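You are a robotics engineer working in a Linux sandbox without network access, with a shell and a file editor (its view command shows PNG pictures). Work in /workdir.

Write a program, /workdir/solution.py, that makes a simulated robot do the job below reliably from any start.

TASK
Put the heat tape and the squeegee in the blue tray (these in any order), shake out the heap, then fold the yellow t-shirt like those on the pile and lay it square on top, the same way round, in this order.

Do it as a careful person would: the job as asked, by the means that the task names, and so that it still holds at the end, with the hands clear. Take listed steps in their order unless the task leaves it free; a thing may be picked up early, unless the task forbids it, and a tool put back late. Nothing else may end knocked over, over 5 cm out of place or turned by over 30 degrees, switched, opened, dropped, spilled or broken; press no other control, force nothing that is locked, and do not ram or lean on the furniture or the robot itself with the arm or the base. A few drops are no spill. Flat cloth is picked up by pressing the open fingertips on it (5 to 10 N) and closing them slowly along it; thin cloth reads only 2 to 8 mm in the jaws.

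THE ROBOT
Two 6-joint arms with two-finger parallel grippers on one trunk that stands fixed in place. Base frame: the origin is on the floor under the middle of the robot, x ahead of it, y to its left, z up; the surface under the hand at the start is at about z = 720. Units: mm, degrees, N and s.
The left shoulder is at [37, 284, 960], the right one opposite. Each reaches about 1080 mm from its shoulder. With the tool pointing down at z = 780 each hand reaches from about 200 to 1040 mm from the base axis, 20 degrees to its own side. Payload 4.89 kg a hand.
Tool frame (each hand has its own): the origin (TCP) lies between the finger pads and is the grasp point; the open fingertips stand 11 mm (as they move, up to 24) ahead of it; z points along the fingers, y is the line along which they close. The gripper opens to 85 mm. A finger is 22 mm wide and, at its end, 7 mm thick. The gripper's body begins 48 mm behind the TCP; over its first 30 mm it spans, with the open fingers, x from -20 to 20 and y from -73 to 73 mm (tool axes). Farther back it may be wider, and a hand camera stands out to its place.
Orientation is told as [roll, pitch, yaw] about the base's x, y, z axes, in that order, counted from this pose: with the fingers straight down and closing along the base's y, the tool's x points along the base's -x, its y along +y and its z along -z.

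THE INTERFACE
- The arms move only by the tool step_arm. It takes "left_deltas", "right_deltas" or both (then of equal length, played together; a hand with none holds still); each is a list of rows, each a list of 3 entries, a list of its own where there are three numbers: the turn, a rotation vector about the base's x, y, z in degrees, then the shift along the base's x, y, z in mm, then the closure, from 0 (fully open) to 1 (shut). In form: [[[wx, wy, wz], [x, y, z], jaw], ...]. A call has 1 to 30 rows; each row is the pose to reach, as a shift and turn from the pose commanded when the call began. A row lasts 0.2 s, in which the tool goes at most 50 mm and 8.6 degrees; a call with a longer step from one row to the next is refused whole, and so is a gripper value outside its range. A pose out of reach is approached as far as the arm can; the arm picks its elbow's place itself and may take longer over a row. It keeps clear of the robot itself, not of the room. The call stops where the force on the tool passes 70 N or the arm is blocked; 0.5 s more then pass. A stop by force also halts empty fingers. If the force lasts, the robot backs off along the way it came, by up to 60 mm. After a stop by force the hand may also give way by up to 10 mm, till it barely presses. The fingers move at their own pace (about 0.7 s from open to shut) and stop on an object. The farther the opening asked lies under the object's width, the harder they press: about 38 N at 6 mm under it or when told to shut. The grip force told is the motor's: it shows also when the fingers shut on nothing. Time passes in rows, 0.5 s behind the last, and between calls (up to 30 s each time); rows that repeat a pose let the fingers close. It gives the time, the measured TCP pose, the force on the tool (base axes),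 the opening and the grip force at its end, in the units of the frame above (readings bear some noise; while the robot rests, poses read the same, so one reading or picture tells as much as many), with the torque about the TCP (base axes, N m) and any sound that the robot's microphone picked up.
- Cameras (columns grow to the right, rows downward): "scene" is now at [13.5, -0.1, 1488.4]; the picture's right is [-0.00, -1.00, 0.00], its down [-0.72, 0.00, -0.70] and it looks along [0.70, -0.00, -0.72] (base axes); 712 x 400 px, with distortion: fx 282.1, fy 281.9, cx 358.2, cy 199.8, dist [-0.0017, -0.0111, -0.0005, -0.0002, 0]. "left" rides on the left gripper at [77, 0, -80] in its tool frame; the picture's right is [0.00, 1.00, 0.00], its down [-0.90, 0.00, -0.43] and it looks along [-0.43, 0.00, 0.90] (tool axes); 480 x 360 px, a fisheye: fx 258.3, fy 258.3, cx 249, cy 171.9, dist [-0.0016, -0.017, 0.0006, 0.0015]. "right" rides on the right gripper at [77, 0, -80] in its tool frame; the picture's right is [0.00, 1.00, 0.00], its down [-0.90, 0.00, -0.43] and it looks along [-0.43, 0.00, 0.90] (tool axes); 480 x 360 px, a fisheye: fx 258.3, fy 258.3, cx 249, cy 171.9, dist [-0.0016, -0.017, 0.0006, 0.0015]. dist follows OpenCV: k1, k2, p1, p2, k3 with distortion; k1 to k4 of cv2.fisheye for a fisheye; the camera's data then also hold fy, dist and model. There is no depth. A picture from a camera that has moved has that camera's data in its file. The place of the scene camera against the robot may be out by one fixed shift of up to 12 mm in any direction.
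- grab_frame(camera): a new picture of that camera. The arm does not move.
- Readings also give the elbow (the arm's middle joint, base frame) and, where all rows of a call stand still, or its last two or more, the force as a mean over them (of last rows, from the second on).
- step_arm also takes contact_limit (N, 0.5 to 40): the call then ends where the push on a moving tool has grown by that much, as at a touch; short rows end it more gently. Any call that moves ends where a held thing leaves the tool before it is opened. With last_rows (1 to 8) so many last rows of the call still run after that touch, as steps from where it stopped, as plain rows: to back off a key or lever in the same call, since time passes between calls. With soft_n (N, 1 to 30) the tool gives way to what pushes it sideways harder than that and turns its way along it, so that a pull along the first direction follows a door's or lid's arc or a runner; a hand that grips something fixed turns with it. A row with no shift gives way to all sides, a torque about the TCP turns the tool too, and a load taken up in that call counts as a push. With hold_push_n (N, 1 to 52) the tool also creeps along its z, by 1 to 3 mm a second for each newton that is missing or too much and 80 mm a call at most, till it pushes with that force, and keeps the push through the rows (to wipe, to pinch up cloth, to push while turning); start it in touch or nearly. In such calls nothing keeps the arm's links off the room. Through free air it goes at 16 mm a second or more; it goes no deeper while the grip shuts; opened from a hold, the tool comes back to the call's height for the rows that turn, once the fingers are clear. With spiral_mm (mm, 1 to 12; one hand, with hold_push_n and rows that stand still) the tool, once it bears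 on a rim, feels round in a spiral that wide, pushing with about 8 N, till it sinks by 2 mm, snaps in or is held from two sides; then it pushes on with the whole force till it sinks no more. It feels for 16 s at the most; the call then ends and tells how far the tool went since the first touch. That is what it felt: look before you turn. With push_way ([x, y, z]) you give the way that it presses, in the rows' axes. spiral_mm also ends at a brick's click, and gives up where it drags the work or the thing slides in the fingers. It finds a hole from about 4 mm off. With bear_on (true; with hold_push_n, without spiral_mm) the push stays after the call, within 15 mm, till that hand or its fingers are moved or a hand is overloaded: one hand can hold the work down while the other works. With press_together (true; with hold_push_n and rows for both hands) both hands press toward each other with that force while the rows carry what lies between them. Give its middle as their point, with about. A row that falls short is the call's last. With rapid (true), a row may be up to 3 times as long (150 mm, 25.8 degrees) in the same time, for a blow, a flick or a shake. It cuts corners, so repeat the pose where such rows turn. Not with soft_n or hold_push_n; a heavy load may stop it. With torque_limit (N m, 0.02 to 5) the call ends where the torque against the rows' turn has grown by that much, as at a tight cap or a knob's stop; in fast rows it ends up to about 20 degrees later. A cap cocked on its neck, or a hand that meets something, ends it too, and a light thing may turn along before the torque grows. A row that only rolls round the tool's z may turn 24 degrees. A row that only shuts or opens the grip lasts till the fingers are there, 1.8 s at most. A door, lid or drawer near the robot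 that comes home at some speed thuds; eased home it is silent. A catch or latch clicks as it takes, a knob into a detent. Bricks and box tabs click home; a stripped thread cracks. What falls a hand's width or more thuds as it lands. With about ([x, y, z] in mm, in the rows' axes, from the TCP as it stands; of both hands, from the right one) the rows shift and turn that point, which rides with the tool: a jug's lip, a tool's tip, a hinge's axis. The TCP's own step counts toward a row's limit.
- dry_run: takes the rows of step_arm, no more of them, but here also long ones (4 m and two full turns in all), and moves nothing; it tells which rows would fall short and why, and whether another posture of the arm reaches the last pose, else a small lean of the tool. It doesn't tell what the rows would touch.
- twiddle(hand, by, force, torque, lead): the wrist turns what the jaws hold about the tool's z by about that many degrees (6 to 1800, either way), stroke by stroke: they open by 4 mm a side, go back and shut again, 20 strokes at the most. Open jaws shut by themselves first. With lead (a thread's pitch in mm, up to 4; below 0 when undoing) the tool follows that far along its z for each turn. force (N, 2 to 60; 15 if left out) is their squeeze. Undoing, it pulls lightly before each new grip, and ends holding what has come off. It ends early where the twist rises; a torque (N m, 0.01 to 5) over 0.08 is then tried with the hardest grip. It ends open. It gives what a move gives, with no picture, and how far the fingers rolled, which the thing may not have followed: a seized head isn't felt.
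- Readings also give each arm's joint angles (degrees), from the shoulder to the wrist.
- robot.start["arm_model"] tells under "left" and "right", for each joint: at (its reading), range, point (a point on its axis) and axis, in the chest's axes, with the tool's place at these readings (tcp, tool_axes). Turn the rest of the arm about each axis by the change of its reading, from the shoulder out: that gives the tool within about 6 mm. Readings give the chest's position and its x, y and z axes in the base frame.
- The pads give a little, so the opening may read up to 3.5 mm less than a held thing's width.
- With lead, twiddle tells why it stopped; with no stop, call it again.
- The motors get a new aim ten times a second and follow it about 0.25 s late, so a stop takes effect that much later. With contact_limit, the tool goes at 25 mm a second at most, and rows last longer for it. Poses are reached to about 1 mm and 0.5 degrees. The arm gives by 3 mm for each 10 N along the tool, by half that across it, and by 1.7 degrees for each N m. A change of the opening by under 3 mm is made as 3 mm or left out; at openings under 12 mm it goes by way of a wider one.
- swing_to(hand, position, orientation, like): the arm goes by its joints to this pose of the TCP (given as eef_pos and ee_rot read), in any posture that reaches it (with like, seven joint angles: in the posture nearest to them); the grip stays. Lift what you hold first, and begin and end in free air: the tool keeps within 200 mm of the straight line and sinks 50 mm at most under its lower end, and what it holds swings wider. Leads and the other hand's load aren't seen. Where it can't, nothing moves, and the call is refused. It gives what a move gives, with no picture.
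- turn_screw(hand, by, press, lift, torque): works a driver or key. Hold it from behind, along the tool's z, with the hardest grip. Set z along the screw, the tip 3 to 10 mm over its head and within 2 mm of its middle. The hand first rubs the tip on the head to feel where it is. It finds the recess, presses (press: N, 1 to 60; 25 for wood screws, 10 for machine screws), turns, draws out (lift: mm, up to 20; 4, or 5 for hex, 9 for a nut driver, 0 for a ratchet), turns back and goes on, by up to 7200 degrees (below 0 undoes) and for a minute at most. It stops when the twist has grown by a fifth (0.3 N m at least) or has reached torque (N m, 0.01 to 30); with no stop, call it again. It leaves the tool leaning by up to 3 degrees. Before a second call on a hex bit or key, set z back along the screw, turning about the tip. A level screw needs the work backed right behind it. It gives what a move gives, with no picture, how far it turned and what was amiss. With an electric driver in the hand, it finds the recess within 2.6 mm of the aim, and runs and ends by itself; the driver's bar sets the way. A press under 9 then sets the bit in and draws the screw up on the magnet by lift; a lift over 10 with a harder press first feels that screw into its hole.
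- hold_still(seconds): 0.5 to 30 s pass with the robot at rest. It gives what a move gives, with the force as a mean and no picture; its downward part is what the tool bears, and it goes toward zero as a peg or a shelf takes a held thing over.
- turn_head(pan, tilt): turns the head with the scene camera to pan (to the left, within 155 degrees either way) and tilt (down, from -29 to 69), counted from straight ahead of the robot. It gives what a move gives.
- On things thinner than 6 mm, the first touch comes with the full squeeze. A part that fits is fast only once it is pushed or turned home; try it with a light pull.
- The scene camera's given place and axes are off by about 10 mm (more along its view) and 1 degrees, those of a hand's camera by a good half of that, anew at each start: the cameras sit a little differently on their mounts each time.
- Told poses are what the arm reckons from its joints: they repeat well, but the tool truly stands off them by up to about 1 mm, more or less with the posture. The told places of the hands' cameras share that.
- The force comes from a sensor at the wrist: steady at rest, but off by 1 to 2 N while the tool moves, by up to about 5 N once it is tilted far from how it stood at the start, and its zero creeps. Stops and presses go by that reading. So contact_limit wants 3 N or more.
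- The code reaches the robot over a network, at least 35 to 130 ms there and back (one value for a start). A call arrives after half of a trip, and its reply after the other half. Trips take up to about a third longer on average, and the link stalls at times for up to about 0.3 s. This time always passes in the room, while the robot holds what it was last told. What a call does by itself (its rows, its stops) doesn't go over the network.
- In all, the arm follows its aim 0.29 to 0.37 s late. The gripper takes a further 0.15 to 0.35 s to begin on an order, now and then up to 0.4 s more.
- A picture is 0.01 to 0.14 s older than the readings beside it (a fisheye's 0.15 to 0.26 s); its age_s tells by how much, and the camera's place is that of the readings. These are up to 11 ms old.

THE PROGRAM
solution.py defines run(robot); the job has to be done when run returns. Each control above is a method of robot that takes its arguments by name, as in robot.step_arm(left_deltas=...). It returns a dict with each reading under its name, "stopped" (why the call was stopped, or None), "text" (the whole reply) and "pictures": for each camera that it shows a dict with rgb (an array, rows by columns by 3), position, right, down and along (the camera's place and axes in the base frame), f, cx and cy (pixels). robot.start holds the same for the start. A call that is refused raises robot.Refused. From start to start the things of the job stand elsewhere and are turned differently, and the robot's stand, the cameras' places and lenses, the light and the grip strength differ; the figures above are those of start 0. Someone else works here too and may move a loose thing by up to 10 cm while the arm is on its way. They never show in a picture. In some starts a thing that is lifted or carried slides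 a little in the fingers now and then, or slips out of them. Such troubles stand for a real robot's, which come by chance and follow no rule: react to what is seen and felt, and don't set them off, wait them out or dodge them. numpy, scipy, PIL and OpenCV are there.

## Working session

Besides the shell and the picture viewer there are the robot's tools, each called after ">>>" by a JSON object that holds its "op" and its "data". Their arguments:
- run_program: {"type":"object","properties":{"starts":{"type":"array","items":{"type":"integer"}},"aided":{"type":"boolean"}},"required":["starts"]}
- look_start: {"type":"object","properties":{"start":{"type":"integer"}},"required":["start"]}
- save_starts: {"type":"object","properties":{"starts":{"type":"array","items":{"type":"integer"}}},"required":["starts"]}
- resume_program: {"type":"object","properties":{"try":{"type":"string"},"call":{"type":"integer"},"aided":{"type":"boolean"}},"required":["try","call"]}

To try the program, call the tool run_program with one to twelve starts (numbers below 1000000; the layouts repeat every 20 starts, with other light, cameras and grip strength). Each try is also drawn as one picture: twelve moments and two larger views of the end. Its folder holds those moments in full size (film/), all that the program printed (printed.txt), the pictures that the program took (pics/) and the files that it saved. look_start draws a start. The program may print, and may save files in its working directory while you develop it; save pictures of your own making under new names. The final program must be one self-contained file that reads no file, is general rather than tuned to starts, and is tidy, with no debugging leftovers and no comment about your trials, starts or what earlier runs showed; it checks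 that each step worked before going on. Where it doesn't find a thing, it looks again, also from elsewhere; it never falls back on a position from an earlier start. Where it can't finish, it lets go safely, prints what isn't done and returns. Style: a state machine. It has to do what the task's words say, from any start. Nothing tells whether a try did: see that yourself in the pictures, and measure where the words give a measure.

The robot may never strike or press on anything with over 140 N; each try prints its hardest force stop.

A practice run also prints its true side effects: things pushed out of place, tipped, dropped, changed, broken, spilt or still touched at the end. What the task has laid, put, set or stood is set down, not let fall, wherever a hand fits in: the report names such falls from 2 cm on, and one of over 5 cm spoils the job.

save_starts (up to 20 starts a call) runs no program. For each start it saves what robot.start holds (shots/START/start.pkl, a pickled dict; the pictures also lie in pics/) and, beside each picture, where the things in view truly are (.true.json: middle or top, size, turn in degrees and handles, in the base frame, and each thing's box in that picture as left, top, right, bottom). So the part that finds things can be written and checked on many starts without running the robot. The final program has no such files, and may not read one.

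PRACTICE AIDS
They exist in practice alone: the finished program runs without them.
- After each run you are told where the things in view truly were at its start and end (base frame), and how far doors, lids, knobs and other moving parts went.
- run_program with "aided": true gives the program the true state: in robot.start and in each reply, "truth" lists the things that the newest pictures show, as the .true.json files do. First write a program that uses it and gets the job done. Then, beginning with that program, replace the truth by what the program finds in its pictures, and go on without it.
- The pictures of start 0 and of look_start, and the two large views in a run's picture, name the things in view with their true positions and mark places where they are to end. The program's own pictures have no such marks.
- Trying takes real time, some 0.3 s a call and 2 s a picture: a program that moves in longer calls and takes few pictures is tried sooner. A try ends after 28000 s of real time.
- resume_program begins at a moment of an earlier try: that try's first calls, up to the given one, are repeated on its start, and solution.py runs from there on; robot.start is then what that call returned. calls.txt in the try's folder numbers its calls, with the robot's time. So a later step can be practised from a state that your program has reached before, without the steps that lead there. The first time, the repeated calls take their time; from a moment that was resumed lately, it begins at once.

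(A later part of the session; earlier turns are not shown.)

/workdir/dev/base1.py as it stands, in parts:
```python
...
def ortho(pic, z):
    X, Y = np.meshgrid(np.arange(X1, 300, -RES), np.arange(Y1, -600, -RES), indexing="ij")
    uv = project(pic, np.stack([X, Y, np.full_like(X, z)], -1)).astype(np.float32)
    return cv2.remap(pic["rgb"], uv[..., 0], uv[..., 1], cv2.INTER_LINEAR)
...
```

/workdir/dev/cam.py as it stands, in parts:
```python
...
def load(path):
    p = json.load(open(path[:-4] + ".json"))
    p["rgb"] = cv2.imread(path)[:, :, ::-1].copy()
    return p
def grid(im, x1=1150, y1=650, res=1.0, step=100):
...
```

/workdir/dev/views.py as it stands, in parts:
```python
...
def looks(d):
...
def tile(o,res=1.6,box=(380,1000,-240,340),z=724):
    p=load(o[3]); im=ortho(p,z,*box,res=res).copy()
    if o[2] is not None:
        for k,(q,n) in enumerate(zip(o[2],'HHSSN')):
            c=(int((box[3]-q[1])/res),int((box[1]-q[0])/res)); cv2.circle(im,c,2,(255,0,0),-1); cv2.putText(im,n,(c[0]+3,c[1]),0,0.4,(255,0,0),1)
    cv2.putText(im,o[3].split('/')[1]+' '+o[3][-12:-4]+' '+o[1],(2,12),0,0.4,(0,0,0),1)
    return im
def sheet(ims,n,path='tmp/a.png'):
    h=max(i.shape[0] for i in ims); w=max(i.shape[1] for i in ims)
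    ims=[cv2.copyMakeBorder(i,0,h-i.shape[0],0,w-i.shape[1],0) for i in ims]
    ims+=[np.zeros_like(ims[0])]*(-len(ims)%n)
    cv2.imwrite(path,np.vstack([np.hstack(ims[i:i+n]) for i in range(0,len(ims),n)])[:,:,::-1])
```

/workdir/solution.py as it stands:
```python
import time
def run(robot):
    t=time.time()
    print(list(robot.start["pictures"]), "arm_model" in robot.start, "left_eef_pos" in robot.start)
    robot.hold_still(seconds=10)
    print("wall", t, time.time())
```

```bash
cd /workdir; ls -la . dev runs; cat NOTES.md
```

```text
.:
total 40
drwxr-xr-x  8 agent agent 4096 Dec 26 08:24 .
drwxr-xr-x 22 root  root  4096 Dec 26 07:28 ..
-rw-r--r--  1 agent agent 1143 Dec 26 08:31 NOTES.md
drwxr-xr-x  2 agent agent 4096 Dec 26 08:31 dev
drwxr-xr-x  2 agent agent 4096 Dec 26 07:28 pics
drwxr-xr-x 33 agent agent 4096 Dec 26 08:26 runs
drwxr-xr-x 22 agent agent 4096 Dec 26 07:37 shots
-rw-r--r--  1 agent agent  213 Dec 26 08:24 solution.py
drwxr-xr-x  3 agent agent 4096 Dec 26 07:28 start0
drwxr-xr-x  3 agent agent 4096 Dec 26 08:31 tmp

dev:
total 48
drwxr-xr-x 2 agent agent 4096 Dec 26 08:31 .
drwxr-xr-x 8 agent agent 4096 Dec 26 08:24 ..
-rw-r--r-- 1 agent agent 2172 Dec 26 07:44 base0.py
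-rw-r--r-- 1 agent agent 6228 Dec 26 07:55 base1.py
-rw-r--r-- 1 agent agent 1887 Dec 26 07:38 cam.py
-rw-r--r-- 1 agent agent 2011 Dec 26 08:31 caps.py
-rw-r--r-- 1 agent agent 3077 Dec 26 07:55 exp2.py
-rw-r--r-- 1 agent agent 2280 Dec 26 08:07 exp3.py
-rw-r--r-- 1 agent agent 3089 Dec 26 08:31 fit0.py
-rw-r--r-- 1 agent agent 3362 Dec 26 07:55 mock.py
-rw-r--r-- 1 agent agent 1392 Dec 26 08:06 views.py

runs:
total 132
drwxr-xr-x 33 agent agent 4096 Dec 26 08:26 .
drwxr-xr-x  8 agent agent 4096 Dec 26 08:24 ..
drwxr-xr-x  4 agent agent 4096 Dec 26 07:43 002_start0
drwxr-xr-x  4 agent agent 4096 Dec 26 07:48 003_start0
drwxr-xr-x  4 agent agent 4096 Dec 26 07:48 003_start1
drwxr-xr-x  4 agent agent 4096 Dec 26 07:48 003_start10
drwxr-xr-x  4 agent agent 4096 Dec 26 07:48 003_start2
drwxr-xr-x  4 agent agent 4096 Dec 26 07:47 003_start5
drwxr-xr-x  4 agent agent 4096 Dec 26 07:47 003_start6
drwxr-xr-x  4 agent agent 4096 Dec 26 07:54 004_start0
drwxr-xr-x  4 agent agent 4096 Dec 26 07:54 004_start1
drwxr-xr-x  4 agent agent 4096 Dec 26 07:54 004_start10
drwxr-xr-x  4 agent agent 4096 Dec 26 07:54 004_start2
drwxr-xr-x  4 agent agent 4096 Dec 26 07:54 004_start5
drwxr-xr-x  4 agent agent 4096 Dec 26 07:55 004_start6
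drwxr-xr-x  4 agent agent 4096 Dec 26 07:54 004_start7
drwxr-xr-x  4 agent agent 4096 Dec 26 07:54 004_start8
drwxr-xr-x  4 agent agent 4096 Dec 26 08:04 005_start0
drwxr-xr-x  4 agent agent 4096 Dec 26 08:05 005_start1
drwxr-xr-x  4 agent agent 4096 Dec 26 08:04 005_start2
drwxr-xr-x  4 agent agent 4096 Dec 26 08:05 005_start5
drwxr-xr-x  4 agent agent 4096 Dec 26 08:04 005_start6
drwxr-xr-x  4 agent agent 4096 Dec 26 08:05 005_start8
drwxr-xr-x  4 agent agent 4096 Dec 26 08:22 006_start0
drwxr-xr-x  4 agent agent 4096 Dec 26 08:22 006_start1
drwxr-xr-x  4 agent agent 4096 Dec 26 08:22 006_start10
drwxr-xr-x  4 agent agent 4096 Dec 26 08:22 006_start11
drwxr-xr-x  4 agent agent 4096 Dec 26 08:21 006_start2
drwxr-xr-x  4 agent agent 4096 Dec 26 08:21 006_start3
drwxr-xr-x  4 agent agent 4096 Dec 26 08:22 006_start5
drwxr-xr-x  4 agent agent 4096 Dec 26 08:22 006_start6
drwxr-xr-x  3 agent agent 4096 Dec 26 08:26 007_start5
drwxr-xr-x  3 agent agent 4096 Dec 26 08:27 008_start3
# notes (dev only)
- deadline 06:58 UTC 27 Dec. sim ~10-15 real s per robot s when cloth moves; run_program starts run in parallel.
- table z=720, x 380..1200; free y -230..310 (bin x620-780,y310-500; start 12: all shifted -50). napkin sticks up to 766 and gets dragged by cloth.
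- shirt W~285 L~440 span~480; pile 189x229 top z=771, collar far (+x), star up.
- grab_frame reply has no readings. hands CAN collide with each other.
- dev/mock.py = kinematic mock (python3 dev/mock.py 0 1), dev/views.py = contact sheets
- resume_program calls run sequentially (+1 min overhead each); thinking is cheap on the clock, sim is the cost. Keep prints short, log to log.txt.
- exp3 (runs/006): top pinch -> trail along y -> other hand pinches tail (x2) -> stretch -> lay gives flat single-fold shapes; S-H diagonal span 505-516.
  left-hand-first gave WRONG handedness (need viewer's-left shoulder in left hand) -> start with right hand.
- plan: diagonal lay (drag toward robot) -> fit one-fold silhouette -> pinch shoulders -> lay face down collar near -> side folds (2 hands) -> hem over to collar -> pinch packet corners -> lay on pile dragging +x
```

```bash
cd /workdir; cat dev/base1.py; cat dev/exp3.py
```

```text
import time, json, pickle
import numpy as np, cv2
from scipy.spatial.transform import Rotation as Rot, Slerp
HANDS = ("left", "right")
TABLE = 720.0
_log = open("log.txt", "w")
def log(*a):
    _log.write(" ".join(str(np.round(x, 1).tolist()) if isinstance(x, (np.ndarray, float)) else str(x) for x in a) + "\n"); _log.flush()
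def rpy(r=0, p=0, y=0): return Rot.from_euler("xyz", [r, p, y], degrees=True)
def unit(v): v = np.asarray(v, float); return v/np.linalg.norm(v)
def tip_reach(w): return 11 + 0.93*(np.sqrt(57.15**2 - (w/2-4.9)**2) - 43.0)
def project(pic, P):
    d = np.asarray(P, float) - np.asarray(pic["position"], float)
    x, y, z = (d @ np.asarray(pic[k], float) for k in ("right", "down", "along"))
    k = pic["dist"]
    if pic["model"] == "fisheye":
        r = np.maximum(np.hypot(x, y), 1e-9)
        t = np.arctan2(r, z)
        s = t * (1 + k[0]*t**2 + k[1]*t**4 + k[2]*t**6 + k[3]*t**8) / r
        u, v = x*s, y*s
        bad = t > 1.25
    else:
        bad = z < 1
        z = np.maximum(z, 1)
        a, b = x/z, y/z
        r2 = a*a + b*b
        bad = bad | (r2 > 3)
        s = 1 + k[0]*r2 + k[1]*r2**2 + k[4]*r2**3
        u = a*s + 2*k[2]*a*b + k[3]*(r2 + 2*a*a)
        v = b*s + k[2]*(r2 + 2*b*b) + 2*k[3]*a*b
    uv = np.stack([pic["f"]*u + pic["cx"], pic["fy"]*v + pic["cy"]], -1)
    uv[bad] = -1e4
    return uv
X1, Y1, RES = 1150.0, 600.0, 2.0
def ortho(pic, z):
    X, Y = np.meshgrid(np.arange(X1, 300, -RES), np.arange(Y1, -600, -RES), indexing="ij")
    uv = project(pic, np.stack([X, Y, np.full_like(X, z)], -1)).astype(np.float32)
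    return cv2.remap(pic["rgb"], uv[..., 0], uv[..., 1], cv2.INTER_LINEAR)
def cloth_points(pic, z=725):
    im = ortho(pic, z); hsv = cv2.cvtColor(im, cv2.COLOR_RGB2HSV)
    m = ((hsv[..., 0] > 17) & (hsv[..., 0] < 35) & (hsv[..., 1] > 125) & (hsv[..., 2] > 50)).astype(np.uint8)
    m[:, int((Y1+235)/RES):] = 0; m[int((X1-385)/RES):] = 0
    m = cv2.morphologyEx(m, cv2.MORPH_CLOSE, np.ones((3, 3)))
    n, lab, st, _ = cv2.connectedComponentsWithStats(m)
    r, c = np.nonzero(lab == 1 + np.argmax(st[1:, 4]))
    return np.stack([X1 - r*RES, Y1 - c*RES], 1)
class Rig:
    def __init__(s, robot):
        s.robot = robot; s.last = robot.start; s.cmd = {}
        s.w = {h: (85.0 if robot.start[h+"_gripper_width"] > 30 else 0.0) for h in HANDS}
        for h in HANDS: s.sync(h)
        s.truth = robot.start.get("truth"); s.n = 0
    def sync(s, h): s.cmd[h] = (np.array(s.last[h+"_eef_pos"], float), rpy(*s.last[h+"_ee_rot"]))
    def pos(s, h): return s.cmd[h][0].copy()
    def rot(s, h): return s.cmd[h][1]
    def play(s, rows, **kw):
        n = len(next(iter(rows.values())))
        for i in range(0, n, 30):
            args = {}
            for h, R in rows.items():
                p0, r0 = s.cmd[h]
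                args[h+"_deltas"] = [[(r*r0.inv()).as_rotvec(degrees=True).tolist(), (p-p0).tolist(), float(np.clip(1-w/85, 0, 1))] for p, r, w in R[i:i+30]]
            t = time.time(); t0 = s.last["time_s"]
            L = s.last = s.robot.step_arm(**args, **kw); s.n += 1
            for h, R in rows.items():
                p, r, w = R[i:i+30][-1]
                s.cmd[h] = (p, r); s.w[h] = w
                if L["stopped"] or "hold_push_n" in kw or np.linalg.norm(p - L[h+"_eef_pos"]) > 12:
                    log("  resync", h, p, L[h+"_eef_pos"]); s.sync(h)
            log("#%d t=%.1f dt=%.1f rows=%d real=%.0f" % (s.n, L["time_s"], L["time_s"]-t0, len(R[i:i+30]), time.time()-t), *[(h[0], L[h+"_eef_pos"], L[h+"_force"], L[h+"_gripper_width"]) for h in rows], L["stopped"] or "")
            if L["stopped"]: return False
        return True
    def plan(s, legs):
        """legs: list of dicts hand->(pos, rot, width) with optional speed / rows."""
        hands = [h for h in HANDS if any(h in g for g in legs)]
        cur = {h: (s.pos(h), s.rot(h), s.w[h]) for h in hands}
        rows = {h: [] for h in hands}
        for g in legs:
            goal = {}; n = g.get("rows", 1)
            for h in hands:
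                p, r, w = (list(g.get(h, ())) + [None]*3)[:3]
                p0, r0, w0 = cur[h]
                goal[h] = (p0 if p is None else np.array(p, float), r0 if r is None else r, w0 if w is None else w)
                n = max(n, int(np.ceil(np.linalg.norm(goal[h][0]-p0)/(0.2*g.get("speed", 240)))), int(np.ceil(np.degrees((goal[h][1]*r0.inv()).magnitude())/g.get("turn", 8.4))))
            for h in hands:
                (p0, r0, w0), (p, r, w) = cur[h], goal[h]
                dv = (r*r0.inv()).as_rotvec()
                for i in range(1, n+1):
                    f = i/n
                    rows[h].append((p0+(p-p0)*f, Rot.from_rotvec(dv*f)*r0, w0+(w-w0)*f if g.get("ramp") else w))
            cur = goal
        return rows
    def go(s, *legs, **kw): return s.play(s.plan(legs), **kw)
    def look(s, cam, tag=""):
        r = s.robot.grab_frame(camera=cam); s.n += 1
        log("#%d look" % s.n, cam, tag)
        for t in r.get("truth") or []:
            if t["name"] == "yellow t-shirt":
                s.shirt = t; log("   truth", np.array(t["own_corners"]).astype(int), np.array(t["neck"]).astype(int), "open", "%.2f" % t["lies_open"], "top", t["top_z"])
        return r["pictures"][cam]
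    def pinch(s, spec, w=45, press=0.5):
        """spec: hand->(xy, yaw)."""
        s.go({h: ([*xy, 790], rpy(0, 0, yaw), w) for h, (xy, yaw) in spec.items()},
             {h: ([*xy, TABLE+tip_reach(w)+8],) for h, (xy, yaw) in spec.items()},
             {**{h: ([*xy, TABLE+tip_reach(w)-press],) for h, (xy, yaw) in spec.items()}, "rows": 2})
        s.go({**{h: ([*xy, TABLE+tip_reach(4)-press], None, 0) for h, (xy, yaw) in spec.items()}, "rows": 5, "ramp": True},
             {**{h: ([*xy, TABLE+tip_reach(4)-press+1],) for h, (xy, yaw) in spec.items()}, "rows": 4},
             {**{h: ([*xy, 800],) for h, (xy, yaw) in spec.items()}, "speed": 150})
def wrap(a, c=0, m=180): return (a - c + m/2) % m - m/2 + c
def heading(v): return np.degrees(np.arctan2(v[1], v[0]))
STARTS = {560.7: 0, 675.9: 1, 598.0: 2, 656.1: 3, 593.6: 4, 664.6: 5, 685.7: 6, 619.3: 7, 544.5: 8, 591.7: 9, 614.4: 10, 616.4: 11, 652.0: 12, 645.2: 13, 561.6: 14, 674.5: 15, 535.8: 17, 600.4: 18, 641.5: 19}
SG = {"left": 1, "right": -1}
OTHER = {"left": "right", "right": "left"}
def side(h): return rpy(0, 0, -90*SG[h])
PARK = {"left": ([450, 450, 1050], side("left")), "right": ([450, -450, 1050], side("right"))}
YC = 50
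def trail(A, h, shake=False):
    s = SG[h]; g = OTHER[h]
    A.go({h: ([520, YC-s*110, 1260], side(h)), g: ([520, YC-s*480, 1000], side(g), 45)}, {"rows": 2})
    if shake:
        A.go(*[{h: ([520, YC-s*110, z],), "speed": 700} for z in (1160, 1300, 1160, 1300, 1260)], rapid=True)
    A.look("scene", "hang")
    A.go({h: ([520, YC-s*130, 1200],)}, {h: ([520, YC+s*230, 860],), "speed": 200}, {h: ([520, YC+s*290, 850],), g: ([520, YC-s*90, 950], None, 85)})
    P = cloth_points(A.look(g, "tail"))
    k = P[np.argmin(s*P[:, 1])]
    d = unit(P[np.linalg.norm(P-k, axis=1) < 45].mean(0)-k)
    xy, yaw = k + d*20, wrap(heading(d), s*90)
    log("tail", xy, yaw)
    A.pinch({g: (xy, yaw)})
def run(robot):
    A = Rig(robot)
    T = [t for t in robot.start["truth"] if t["name"] == "yellow t-shirt"][0]
    c = np.array(T["centre"])
    robot.turn_head(pan=3, tilt=40); A.n += 1
    A.go({"right": PARK["right"], "left": ([c[0], c[1], 850], rpy(), 45)}, {"left": ([c[0], c[1], T["top_z"]-15],)})
    A.go({"left": (None, None, 0)})
    trail(A, "left", True)
    A.go({"left": (None, None, 50), "rows": 3}, {"left": (A.pos("left")+[0, 60, 100],)})
    trail(A, "right")
    d = np.linalg.norm(A.pos("left")-A.pos("right")); log("dist", d)
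    both = lambda x, z, d, w=None, p=0: {h: ([x, YC+SG[h]*d/2, z], rpy(0, p, 0)*side(h), w) for h in HANDS}
    A.go(both(520, 1220, d-50), {"rows": 2})
    A.go({**both(520, 1220, d+80), "speed": 25}, contact_limit=4)
    d = A.pos("left")[1]-A.pos("right")[1]-4; log("span", d)
    A.go({**both(520, 1220, d), "rows": 2})
    A.look("scene", "hang2")
    A.go(*[{**both(520, z, d), "speed": 700} for z in (1120, 1260, 1120, 1260, 1220)], rapid=True)
    A.look("scene", "hang2")
    A.go(both(450, 1130, d), {**both(760, 810, d), "speed": 200}, {**both(800, 755, d), "speed": 150}, {**both(850, 750, d), "speed": 150})
    A.go({**both(850, 750, d, 45), "rows": 3}, both(850, 850, d))
    A.go({"right": PARK["right"], "left": ([660, 50, 1150], rpy(0, 15, 0), 85)})
    A.look("scene", "flat"); A.look("left", "flat")
```

```bash
cd /workdir; cat dev/mock.py dev/cam.py dev/views.py dev/fit0.py dev/caps.py
```

```text
"""Kinematic stand-in for the robot: catches coding errors, over-long rows and unreachable poses."""
import sys, os, pickle, json, runpy, numpy as np
from scipy.spatial.transform import Rotation as Rot
R0 = np.diag([-1.0, 1.0, -1.0])
def reach_margin(h, p, r):
    sg = 1 if h == "left" else -1
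    z = r.apply([0, 0, -1.0]); w = p - 241.7*z - np.array([60, 420*sg, 960])
    d = np.hypot(w[0], w[1])
    if d < 135: return -1, 0
    a = np.arctan2(w[1], w[0]) + sg*np.arcsin(133.3/d)
    u = np.array([np.cos(a), np.sin(a), 0]); n = np.array([-np.sin(a), np.cos(a), 0])
    a5 = np.cross(z, n); s5 = np.linalg.norm(a5); a5 /= max(s5, 1e-6)
    q = w - 99.7*a5
    return 817 - np.hypot(q@u, q[2]), s5
class Refused(Exception): pass
class Mock:
    Refused = Refused
    def __init__(s, sid):
        s.start = pickle.load(open(f"/workdir/shots/{sid}/start.pkl", "rb"))
        s.start["truth"] = json.load(open(f"/workdir/shots/{sid}/pics/000_scene.true.json"))["things"]
        s.p = {h: np.array(s.start[h+"_eef_pos"]) for h in ("left", "right")}
        s.r = {h: Rot.identity() for h in s.p}; s.w = {h: 85.0 for h in s.p}; s.t = 0.0; s.n = 0
    def reply(s):
        d = {k: v for k, v in s.start.items() if k not in ("pictures", "arm_model")}
        d["pictures"] = {}; d["time_s"] = s.t; s.n += 1
        for h in s.p:
            d[h+"_eef_pos"] = s.p[h].round(1).tolist(); d[h+"_ee_rot"] = s.r[h].as_euler("xyz", degrees=True).tolist(); d[h+"_gripper_width"] = max(s.w[h], 4.0)
        return d
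    def step_arm(s, left_deltas=None, right_deltas=None, rapid=False, **kw):
        k = 3 if rapid else 1
        assert not (left_deltas and right_deltas) or len(left_deltas) == len(right_deltas)
        for h, rows in (("left", left_deltas), ("right", right_deltas)):
            if not rows: continue
            assert 1 <= len(rows) <= 30
            lp, lr = np.zeros(3), Rot.identity(); worst = (1e9,)
            for rv, dp, j in rows:
                r = Rot.from_rotvec(rv, degrees=True); step = (r*lr.inv()).as_rotvec(degrees=True)
                z = (r*s.r[h]).apply([0, 0, -1.0]); roll_only = np.linalg.norm(step - z*(step@z)) < 0.05 and np.linalg.norm(np.array(dp)-lp) < 0.05
                assert 0 <= j <= 1 and np.linalg.norm(np.array(dp)-lp) <= 50.01*k and np.linalg.norm(step) <= (24 if roll_only else 8.61*k), (h, rv, dp, lp)
                lp, lr = np.array(dp), r
                m, s5 = reach_margin(h, s.p[h]+lp, r*s.r[h])
                if m < worst[0]: worst = (round(m), (s.p[h]+lp).round())
                if s5 < 0.2: print("call", s.n+1, h, "near wrist singularity", (s.p[h]+lp).round())
            if worst[0] < 3: print("call", s.n+1, h, "out of reach", worst)
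            s.p[h] = s.p[h] + lp; s.r[h] = lr*s.r[h]; s.w[h] = 85*(1-j); n = len(rows)
        s.t += 0.2*n + 0.6
        return s.reply()
    def grab_frame(s, camera): s.n += 1; return {"pictures": {camera: s.start["pictures"][camera]}, "truth": s.start["truth"]}
    def turn_head(s, pan, tilt): return s.reply()
    def hold_still(s, seconds): s.t += seconds; return s.reply()
if __name__ == "__main__":
    os.makedirs("/workdir/tmp/mock", exist_ok=True); os.chdir("/workdir/tmp/mock")
    for sid in sys.argv[1:]:
        m = Mock(int(sid)); runpy.run_path("/workdir/solution.py")["run"](m); print("start", sid, "ok", round(m.t), "s", m.n, "calls")
import numpy as np, cv2, json, pickle
def project(pic, P):
    d = np.asarray(P, float) - np.asarray(pic["position"], float)
    x, y, z = (d @ np.asarray(pic[k], float) for k in ("right", "down", "along"))
    k = pic["dist"]
    if pic["model"] == "fisheye":
        r = np.maximum(np.hypot(x, y), 1e-9)
        t = np.arctan2(r, z)
        s = t * (1 + k[0]*t**2 + k[1]*t**4 + k[2]*t**6 + k[3]*t**8) / r
        u, v = x*s, y*s
        bad = t > 1.25
    else:
        bad = z < 1
        z = np.maximum(z, 1)
        a, b = x/z, y/z
        r2 = a*a + b*b
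        bad = bad | (r2 > 3)
        s = 1 + k[0]*r2 + k[1]*r2**2 + k[4]*r2**3
        u = a*s + 2*k[2]*a*b + k[3]*(r2 + 2*a*a)
        v = b*s + k[2]*(r2 + 2*b*b) + 2*k[3]*a*b
    uv = np.stack([pic["f"]*u + pic["cx"], pic["fy"]*v + pic["cy"]], -1)
    uv[bad] = -1e4
    return uv
def ortho(pic, z, x0=300, x1=1150, y0=-700, y1=650, res=1.0):
    xs = np.arange(x1, x0, -res); ys = np.arange(y1, y0, -res)
    X, Y = np.meshgrid(xs, ys, indexing="ij")
    uv = project(pic, np.stack([X, Y, np.full_like(X, z)], -1)).astype(np.float32)
    return cv2.remap(pic["rgb"], uv[..., 0], uv[..., 1], cv2.INTER_CUBIC)
def load(path):
    p = json.load(open(path[:-4] + ".json"))
    p["rgb"] = cv2.imread(path)[:, :, ::-1].copy()
    return p
def grid(im, x1=1150, y1=650, res=1.0, step=100):
    im = im.copy(); h, w = im.shape[:2]
    for x in range(int(x1)//step*step, int(x1-h*res), -step):
        r = int((x1-x)/res); cv2.line(im, (0, r), (12, r), (255,255,255), 1); cv2.putText(im, str(x), (14, r+4), 0, 0.4, (255,255,255), 1)
        for y in range(int(y1)//step*step, int(y1-w*res), -step):
            cv2.circle(im, (int((y1-y)/res), r), 1, (255,0,0), -1)
    for y in range(int(y1)//step*step, int(y1-w*res), -step):
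        c = int((y1-y)/res); cv2.putText(im, str(y), (c-12, 12), 0, 0.4, (255,255,255), 1)
    return im
import sys,re,glob; sys.path.insert(0,'/workdir/dev')
from cam import *
def looks(d):
    out=[]; L=open(d+'/log.txt').read().split('\n')
    for i,l in enumerate(L):
        m=re.match(r'#(\d+) look (\w+) ?(.*)',l)
        if m:
            tr=None
            if L[i+1].startswith('   truth'):
                v=[int(x) for x in re.findall(r'-?\d+',L[i+1].split('open')[0])]; tr=np.array(v).reshape(5,3)
            out.append([m.group(2),m.group(3),tr,None])
    for cam in ('scene','left','right'):
        fs=sorted(glob.glob(f'{d}/pics/*_{cam}.png'))[1:]
        for o,f in zip([o for o in out if o[0]==cam],fs): o[3]=f
    return out
def tile(o,res=1.6,box=(380,1000,-240,340),z=724):
    p=load(o[3]); im=ortho(p,z,*box,res=res).copy()
    if o[2] is not None:
        for k,(q,n) in enumerate(zip(o[2],'HHSSN')):
            c=(int((box[3]-q[1])/res),int((box[1]-q[0])/res)); cv2.circle(im,c,2,(255,0,0),-1); cv2.putText(im,n,(c[0]+3,c[1]),0,0.4,(255,0,0),1)
    cv2.putText(im,o[3].split('/')[1]+' '+o[3][-12:-4]+' '+o[1],(2,12),0,0.4,(0,0,0),1)
    return im
def sheet(ims,n,path='tmp/a.png'):
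    h=max(i.shape[0] for i in ims); w=max(i.shape[1] for i in ims)
    ims=[cv2.copyMakeBorder(i,0,h-i.shape[0],0,w-i.shape[1],0) for i in ims]
    ims+=[np.zeros_like(ims[0])]*(-len(ims)%n)
    cv2.imwrite(path,np.vstack([np.hstack(ims[i:i+n]) for i in range(0,len(ims),n)])[:,:,::-1])
import numpy as np, cv2
from scipy.optimize import minimize
from scipy.spatial import cKDTree
HALF = np.array([(0, 10), (50, 0), (135, 45), (240, 126), (176, 205), (150, 192), (147, 442)], float)
HALF[:, 1] -= 200
OUTLINE = np.vstack([HALF, HALF[:0:-1] * [-1, 1]])
def turn2(a):
    c, s = np.cos(np.radians(a)), np.sin(np.radians(a)); return np.array([[c, -s], [s, c]])
def clip(poly, n, d):
    s = poly @ n - d; out = []
    for i in range(len(poly)):
        j = (i + 1) % len(poly)
        if s[i] <= 0: out.append(poly[i])
        if (s[i] <= 0) != (s[j] <= 0): out.append(poly[i] + (poly[j] - poly[i]) * s[i] / (s[i] - s[j]))
    return np.array(out).reshape(-1, 2)
def place(q, pts):
    n = turn2(q[3])[:, 0]; pts = np.asarray(pts, float)
    pts = pts - 2 * np.maximum(pts @ n - q[4], 0)[..., None] * n
    return pts @ turn2(q[2]).T + q[:2]
def raster(q, origin, cell, size):
    n = turn2(q[3])[:, 0]; im = np.zeros((size, size), np.uint8)
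    for part in (clip(OUTLINE, n, q[4]), clip(OUTLINE, -n, -q[4])):
        if len(part) > 2: cv2.fillPoly(im, [np.int32((place(q, part) - origin) / cell * 16)], 1, shift=4)
    return im
def profile(pts):
    c = pts.mean(0); d = pts - c; r = np.zeros(72)
    np.maximum.at(r, (np.arctan2(d[:, 1], d[:, 0]) / (2*np.pi) * 72).astype(int) % 72 if False else np.floor(np.arctan2(d[:, 1], d[:, 0]) / (2*np.pi) * 72).astype(int) % 72, np.hypot(*d.T))
    return c, r
LIB = []
for a in range(0, 360, 6):
    far = (OUTLINE @ turn2(a)[:, 0]).max()
    for d in np.arange(0, far + 12, 12):
        q = np.array([0, 0, 0, a, d], float)
        pts = np.argwhere(raster(q, -400, 5, 160))[:, ::-1] * 5.0 - 400
        LIB.append((a, d, *profile(pts)))
PROF = np.array([l[3] for l in LIB])
def fit(pts, unknown=None):
    c, r = profile(pts)
    err = np.stack([np.abs(PROF - np.roll(r, -k)).mean(1) for k in range(72)], 1)
    origin, cell, size = c - 400, 4.0, 200
    seen = np.zeros((size, size), np.uint8); ij = np.clip(np.round((pts - origin) / cell).astype(int), 0, size-1); seen[ij[:, 1], ij[:, 0]] = 1
    wgt = np.maximum(cv2.distanceTransform(seen, cv2.DIST_L2, 3), cv2.distanceTransform(1 - seen, cv2.DIST_L2, 3))
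    wgt = np.minimum(wgt, 5)
    if unknown is not None:
        ij = np.clip(np.round((unknown - origin) / cell).astype(int), 0, size-1); wgt[ij[:, 1], ij[:, 0]] = 0
    cost = lambda q: float(wgt[raster(q, origin, cell, size) != seen].sum()) / seen.sum()
    seeds = []
    for k in np.argsort(err, axis=None)[:600]:
        i, rot = divmod(k, 72); a, d, c0, _ = LIB[i]
        q = np.array([*(c - turn2(rot*5) @ c0), rot*5, a, d])
        key = place(q, OUTLINE)
        if all(np.linalg.norm(key - o, axis=1).mean() > 40 for _, o in seeds): seeds.append((q, key))
        if len(seeds) == 14: break
    res = []
    for q, _ in seeds:
        for s in (1, 0.4):
            m = minimize(cost, q, method="Nelder-Mead", options=dict(initial_simplex=np.vstack([q, q + s*np.diag([12, 12, 5, 5, 14])]), xatol=0.7, fatol=0.002, maxfev=200)); q = m.x
        res.append((m.fun, q))
    return sorted(res, key=lambda t: t[0])
import numpy as np
from scipy.spatial.transform import Rotation as Rot
def capsules(h, p, r, width=45):
    sg = 1 if h == "left" else -1
    z = r.apply([0, 0, -1.0]); x = r.apply([-1.0, 0, 0]); y = r.apply([0, 1.0, 0])
    B = np.array([60, 420*sg, 960.]); W = p - 241.7*z; w = W - B
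    a = np.arctan2(w[1], w[0]) + sg*np.arcsin(133.3/np.hypot(w[0], w[1]))
    u = np.array([np.cos(a), np.sin(a), 0]); n = np.array([-np.sin(a), np.cos(a), 0]); up = np.array([0, 0, 1.])
    a5 = np.cross(z, n); a5 /= np.linalg.norm(a5)
    W2 = W - 99.7*a5; inn = -sg*n
    q = W2 - B; D = np.hypot(q@u, q[2]); margin = 817 - D; D = min(D, 816.9)
    el = np.arctan2(q[2], q@u) + np.arccos((425**2 + D*D - 392.2**2)/(2*425*D))
    E = B + 425*(np.cos(el)*u + np.sin(el)*up); W1 = W2 - 133.3*inn
    C = {"upper": (B+138*inn, E+138*inn, 48), "elbow": (E-5*inn, E+150*inn, 60), "fore": (E+7*inn, W1+7*inn, 40),
         "w1": (W1-15*inn, W2, 42), "w2": (W2-20*a5, W, 42), "tool": (W-20*z, p-95*z, 42),
         "jaws": (p-60*z-y*(8+width/2), p-60*z+y*(8+width/2), 23), "tips": (p-50*z, p+12*z, 12+width/4), "cam": (p-100*z+60*x, p-95*z+80*x, 24)}
    return C, margin, -sg*np.degrees(a)
T = np.linspace(0, 1, 14)[:, None]
def gap(L, R):
    best = (1e9,)
    for a, (p0, p1, r) in L.items():
        P = p0 + T*(p1-p0)
        for b, (q0, q1, s) in R.items():
            d = q1-q0; t = np.clip((P-q0)@d/(d@d), 0, 1)[:, None]
            g = np.linalg.norm(P-q0-t*d, axis=1).min() - r - s
            if g < best[0]: best = (round(g), a, b)
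    return best
def ori(yaw, lean=(0, 0)):
    """lean: the way the fingers point, as a horizontal vector whose length is the tilt in degrees."""
    return Rot.from_rotvec([lean[1], -lean[0], 0], degrees=True) * Rot.from_euler("z", yaw, degrees=True)
def check(l, r):
    L, ml, jl = capsules("left", np.array(l[0], float), ori(*l[1:])); R, mr, jr = capsules("right", np.array(r[0], float), ori(*r[1:]))
    return gap(L, R), "reach", round(ml), round(mr), "j1", round(jl), round(jr)
```

View /workdir/start0/pics/000_scene.png

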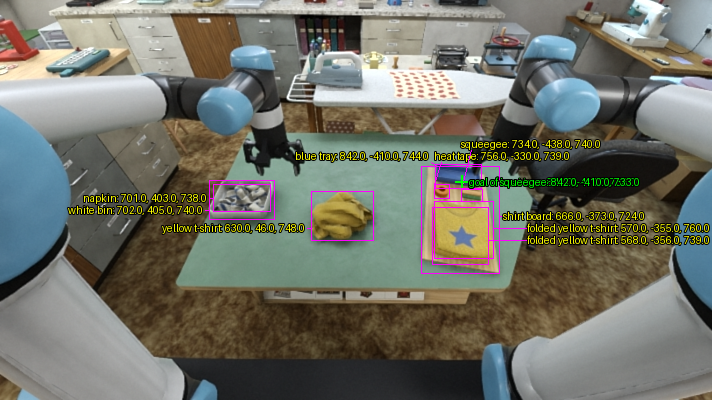

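```bash
cd /workdir; python3 -c "
import sys; sys.path.insert(0,'dev')
from views import *
ims=[]
for s in (0,1,2,3,5,6,10,11):
    L=looks(f'runs/006_start{s}')
    ims.append(tile(L[-1],res=1.6,box=(380,1000,-300,400)))
sheet(ims,4)
"; cat shots/0/pics/000_scene.true.json | head -c 3500; cat runs/006_start5/log.txt
```

```text
{"time_s": 0.0, "things": [{"name": "heat tape", "centre": [756.0, -330.0, 739.0], "size": [54.0, 54.0, 20.0], "yaw": -102.0, "tilt": 0, "foot_top_z": [729.0, 749.0], "box": [434, 184, 449, 198]}, {"name": "tee tray", "top": [842.0, -410.0, 733.0], "size": [164.0, 79.0], "yaw": -102.0}, {"name": "squeegee", "centre": [734.0, -438.0, 740.0], "size": [70.0, 36.0, 22.0], "yaw": -102.0, "tilt": 0, "foot_top_z": [729.0, 751.0], "box": [461, 189, 482, 201]}, {"name": "yellow t-shirt", "centre": [630.0, 46.0, 748.0], "corners": [[623.0, -65.0, 731.0], [750.0, 8.0, 727.0], [626.0, 146.0, 758.0], [533.0, 117.0, 733.0]], "top_z": 793.0, "own_corners": [[565.0, 59.0, 722.0], [601.0, -25.0, 722.0], [634.0, -50.0, 721.0], [579.0, 125.0, 721.0]], "lies_open": 0.2, "neck": [731.0, 33.0, 722.0], "box": [311, 191, 373, 240]}, {"name": "folded yellow t-shirt", "centre": [570.0, -355.0, 760.0], "size": [189.0, 229.0, 21.0], "yaw": -101.0, "tilt": 0, "foot_top_z": [750.0, 771.0], "box": [434, 201, 493, 258]}, {"name": "folded yellow t-shirt", "centre": [568.0, -356.0, 739.0], "size": [189.0, 229.0, 21.0], "yaw": -103.0, "tilt": 0, "foot_top_z": [727.0, 751.0], "box": [432, 207, 488, 264]}, {"name": "shirt board", "centre": [666.0, -373.0, 724.0], "size": [230.0, 460.0, 9.0], "yaw": -102.0, "tilt": 0, "foot_top_z": [720.0, 729.0], "box": [421, 166, 499, 273]}, {"name": "napkin", "centre": [701.0, 403.0, 738.0], "corners": [[626.0, 324.0, 739.0], [775.0, 314.0, 734.0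], [774.0, 483.0, 725.0], [632.0, 496.0, 729.0]], "top_z": 766.0, "own_corners": [[625.0, 484.0, 725.0], [630.0, 325.0, 724.0], [775.0, 314.0, 734.0], [774.0, 483.0, 725.0]], "lies_open": 0.36, "box": [213, 184, 270, 211]}, {"name": "white bin", "centre": [702.0, 405.0, 740.0], "size": [190.0, 160.0, 40.0], "yaw": -90.0, "tilt": 0, "foot_top_z": [720.0, 760.0], "box": [209, 180, 274, 219]}, {"name": "blue tray", "centre": [842.0, -410.0, 744.0], "size": [170.0, 85.0, 30.0], "yaw": -102.0, "tilt": 0, "foot_top_z": [729.0, 759.0], "box": [435, 164, 481, 188]}]}#2 t=4.6 dt=4.6 rows=13 real=12 ('l', [641.7, 32.4, 778.0], [-0.5, 0.5, 1.0], 45.1) ('r', [450.4, -449.7, 1049.2], [0.1, 0.3, -0.1], 85.2) 
#3 t=10.4 dt=5.8 rows=1 real=119 ('l', [641.7, 32.4, 778.1], [-0.1, 0.1, 0.7], 7.7) 
#4 t=13.8 dt=3.4 rows=13 real=55 ('l', [519.9, -59.1, 1259.8], [-0.4, 0.4, -0.7], 6.7) ('r', [519.6, -430.1, 999.8], [-0.5, -0.4, 0.4], 45.1) 
#5 t=16.3 dt=2.5 rows=5 real=30 ('l', [519.5, -59.1, 1260.4], [-0.5, 0.0, -0.4], 6.7) 
#6 look scene hang
   truth [[516, -147, 1076], [555, -117, 1166], [579, -53, 1011], [479, -98, 887]] [565, 36, 937] open 0.13 top 1262.0
#7 t=21.9 dt=5.6 rows=24 real=53 ('l', [520.0, 340.5, 850.0], [0.6, 0.3, -0.8], 6.7) ('r', [519.9, -39.7, 949.8], [-0.9, -0.1, 0.2], 85.2) 
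#8 look right tail
   truth [[511, 169, 777], [546, 254, 781], [579, 180, 732], [482, 62, 721]] [550, 188, 723] open 0.22 top 852.0
tail [492.0, 67.6] 101.4
#9 t=24.4 dt=2.5 rows=8 real=23 ('r', [492.7, 68.5, 742.3], [-0.5, -1.3, 5.2], 45.6) 
#10 t=29.2 dt=4.8 rows=11 real=44 ('r', [491.7, 68.1, 799.0], [-0.5, 0.2, -0.3], 4.3) 
#11 t=31.8 dt=2.6 rows=6 real=25 ('l', [519.9, 400.5, 950.1], [-0.3, 0.6, -0.1], 49.9) 
  resync right [520.0, 160.0, 1260.0] [517.6, 156.4, 1247.2]
#12 t=34.7 dt=2.9 rows=12 real=31 ('l', [520.3, 530.4, 999.7], [-0.1, -0.4, -0.5], 44.9) ('r', [517.6, 156.4, 1247.2], [-0.3, 0.0, -0.5], 4.1) 
#13 look scene hang
   truth [[574, 134, 930], [528, 270, 770], [511, 176, 780], [517, 153, 1226]] [497, 128, 1005] open 0.12 top 1244.0
#14 t=40.3 dt=5.6 rows=24 real=58 ('l', [519.8, 140.2, 949.9], [0.4, 0.5, -0.6], 84.7) ('r', [521.1, -240.2, 849.4], [0.0, 0.1, 0.2], 4.1) 
#15 look left tail
   truth [[645, 41, 722], [478, 217, 727], [498, 115, 728], [520, -243, 828]] [476, -77, 722] open 0.34 top 846.0
tail [472.2, 194.9] -106.9
#16 t=42.5 dt=2.2 rows=7 real=30 ('l', [472.9, 195.3, 743.7], [-1.2, -0.5, 7.7], 45.6) 
#17 t=51.4 dt=8.9 rows=11 real=136 ('l', [472.1, 195.3, 799.3], [0.2, 0.5, -1.4], 3.1) 
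dist 440.3
#18 t=54.3 dt=2.9 rows=11 real=31 ('l', [520.0, 245.0, 1219.7], [-0.1, -0.3, -0.4], 3.1) ('r', [520.7, -144.7, 1219.6], [-0.3, -0.3, -0.7], 4.1) 
#19 t=57.7 dt=3.4 rows=13 real=23 ('l', [519.7, 310.2, 1219.4], [0.1, -2.2, -0.1], 3.1) ('r', [520.7, -209.2, 1219.3], [0.0, 2.7, 0.3], 4.1) 
span 516.3
#20 t=58.8 dt=1.1 rows=2 real=9 ('l', [520.0, 308.0, 1219.4], [-0.5, -1.6, -0.6], 3.1) ('r', [520.6, -208.0, 1219.5], [0.0, 2.0, 0.2], 4.1) 
#21 look scene hang2
   truth [[562, 90, 1055], [519, 321, 1207], [521, 155, 917], [519, -211, 1198]] [523, -76, 998] open 0.18 top 1229.0
#22 t=60.7 dt=1.9 rows=5 real=19 ('l', [519.8, 308.4, 1220.4], [0.1, -1.3, -0.9], 3.1) ('r', [520.4, -207.2, 1220.5], [0.1, 1.9, 0.0], 4.1) 
#23 look scene hang2
   truth [[548, 90, 1049], [519, 322, 1207], [521, 157, 914], [519, -210, 1199]] [521, -76, 997] open 0.17 top 1228.0
#24 t=65.5 dt=4.8 rows=20 real=42 ('l', [849.7, 307.8, 749.7], [-1.0, -1.5, 0.3], 3.1) ('r', [850.4, -207.4, 749.4], [-0.6, 1.3, -0.6], 4.1) 
#25 t=68.1 dt=2.6 rows=6 real=18 ('l', [849.6, 308.5, 849.7], [-0.6, 0.3, 0.3], 44.9) ('r', [850.6, -208.3, 849.9], [0.1, -0.4, 0.0], 45.1) 
#26 t=71.2 dt=3.1 rows=11 real=7 ('l', [659.6, 49.7, 1149.8], [0.2, 0.2, 0.1], 84.7) ('r', [450.7, -449.4, 1049.6], [0.0, 0.6, -0.2], 45.1) 
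#27 look scene flat
   truth [[738, 115, 722], [860, 332, 730], [581, 179, 727], [882, -173, 725]] [655, -60, 722] open 0.71 top 744.0
#28 look left flat
   truth [[738, 115, 722], [860, 332, 730], [581, 179, 727], [882, -173, 725]] [655, -60, 722] open 0.71 top 744.0
```

View /workdir/tmp/a.png

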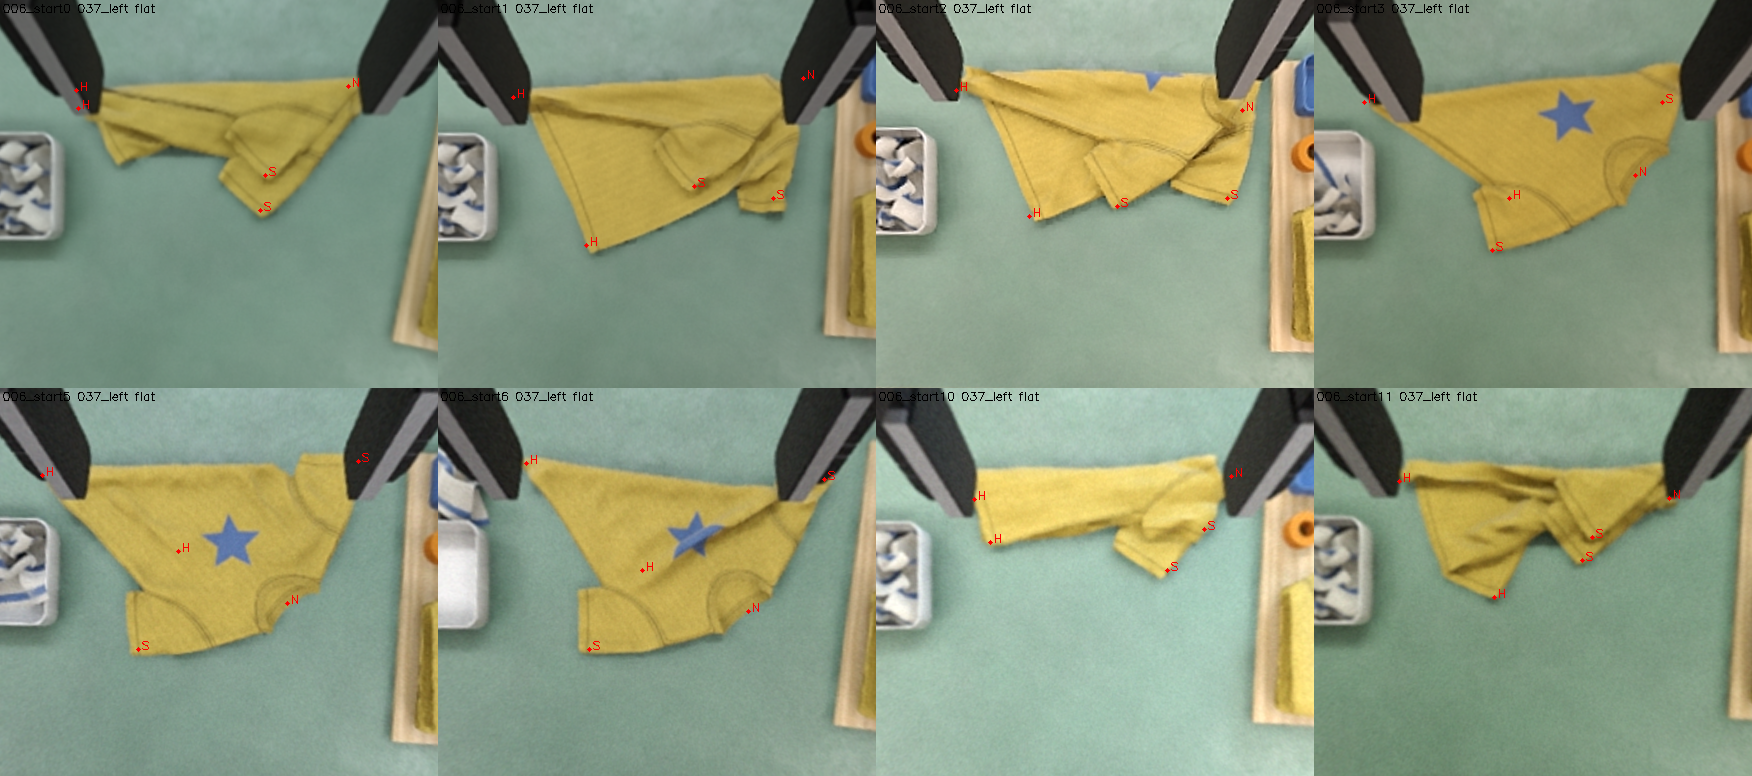

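```bash
cd /workdir; python3 -c "
import sys; sys.path.insert(0,'dev')
from views import *
L=looks('runs/006_start5')
p=load(L[-1][3])
im=grid(ortho(p,724,450,950,-260,380,res=0.5),950,380,0.5,50)
cv2.imwrite('tmp/a.png',im[:,:,::-1])
"; cat runs/007_start5/calls.txt | tail -5; ls runs/007_start5
```

```text
1 1.1 s turn_head
2 11.7 s hold_still
calls.txt
film
film.png
printed.txt
solution.py
```

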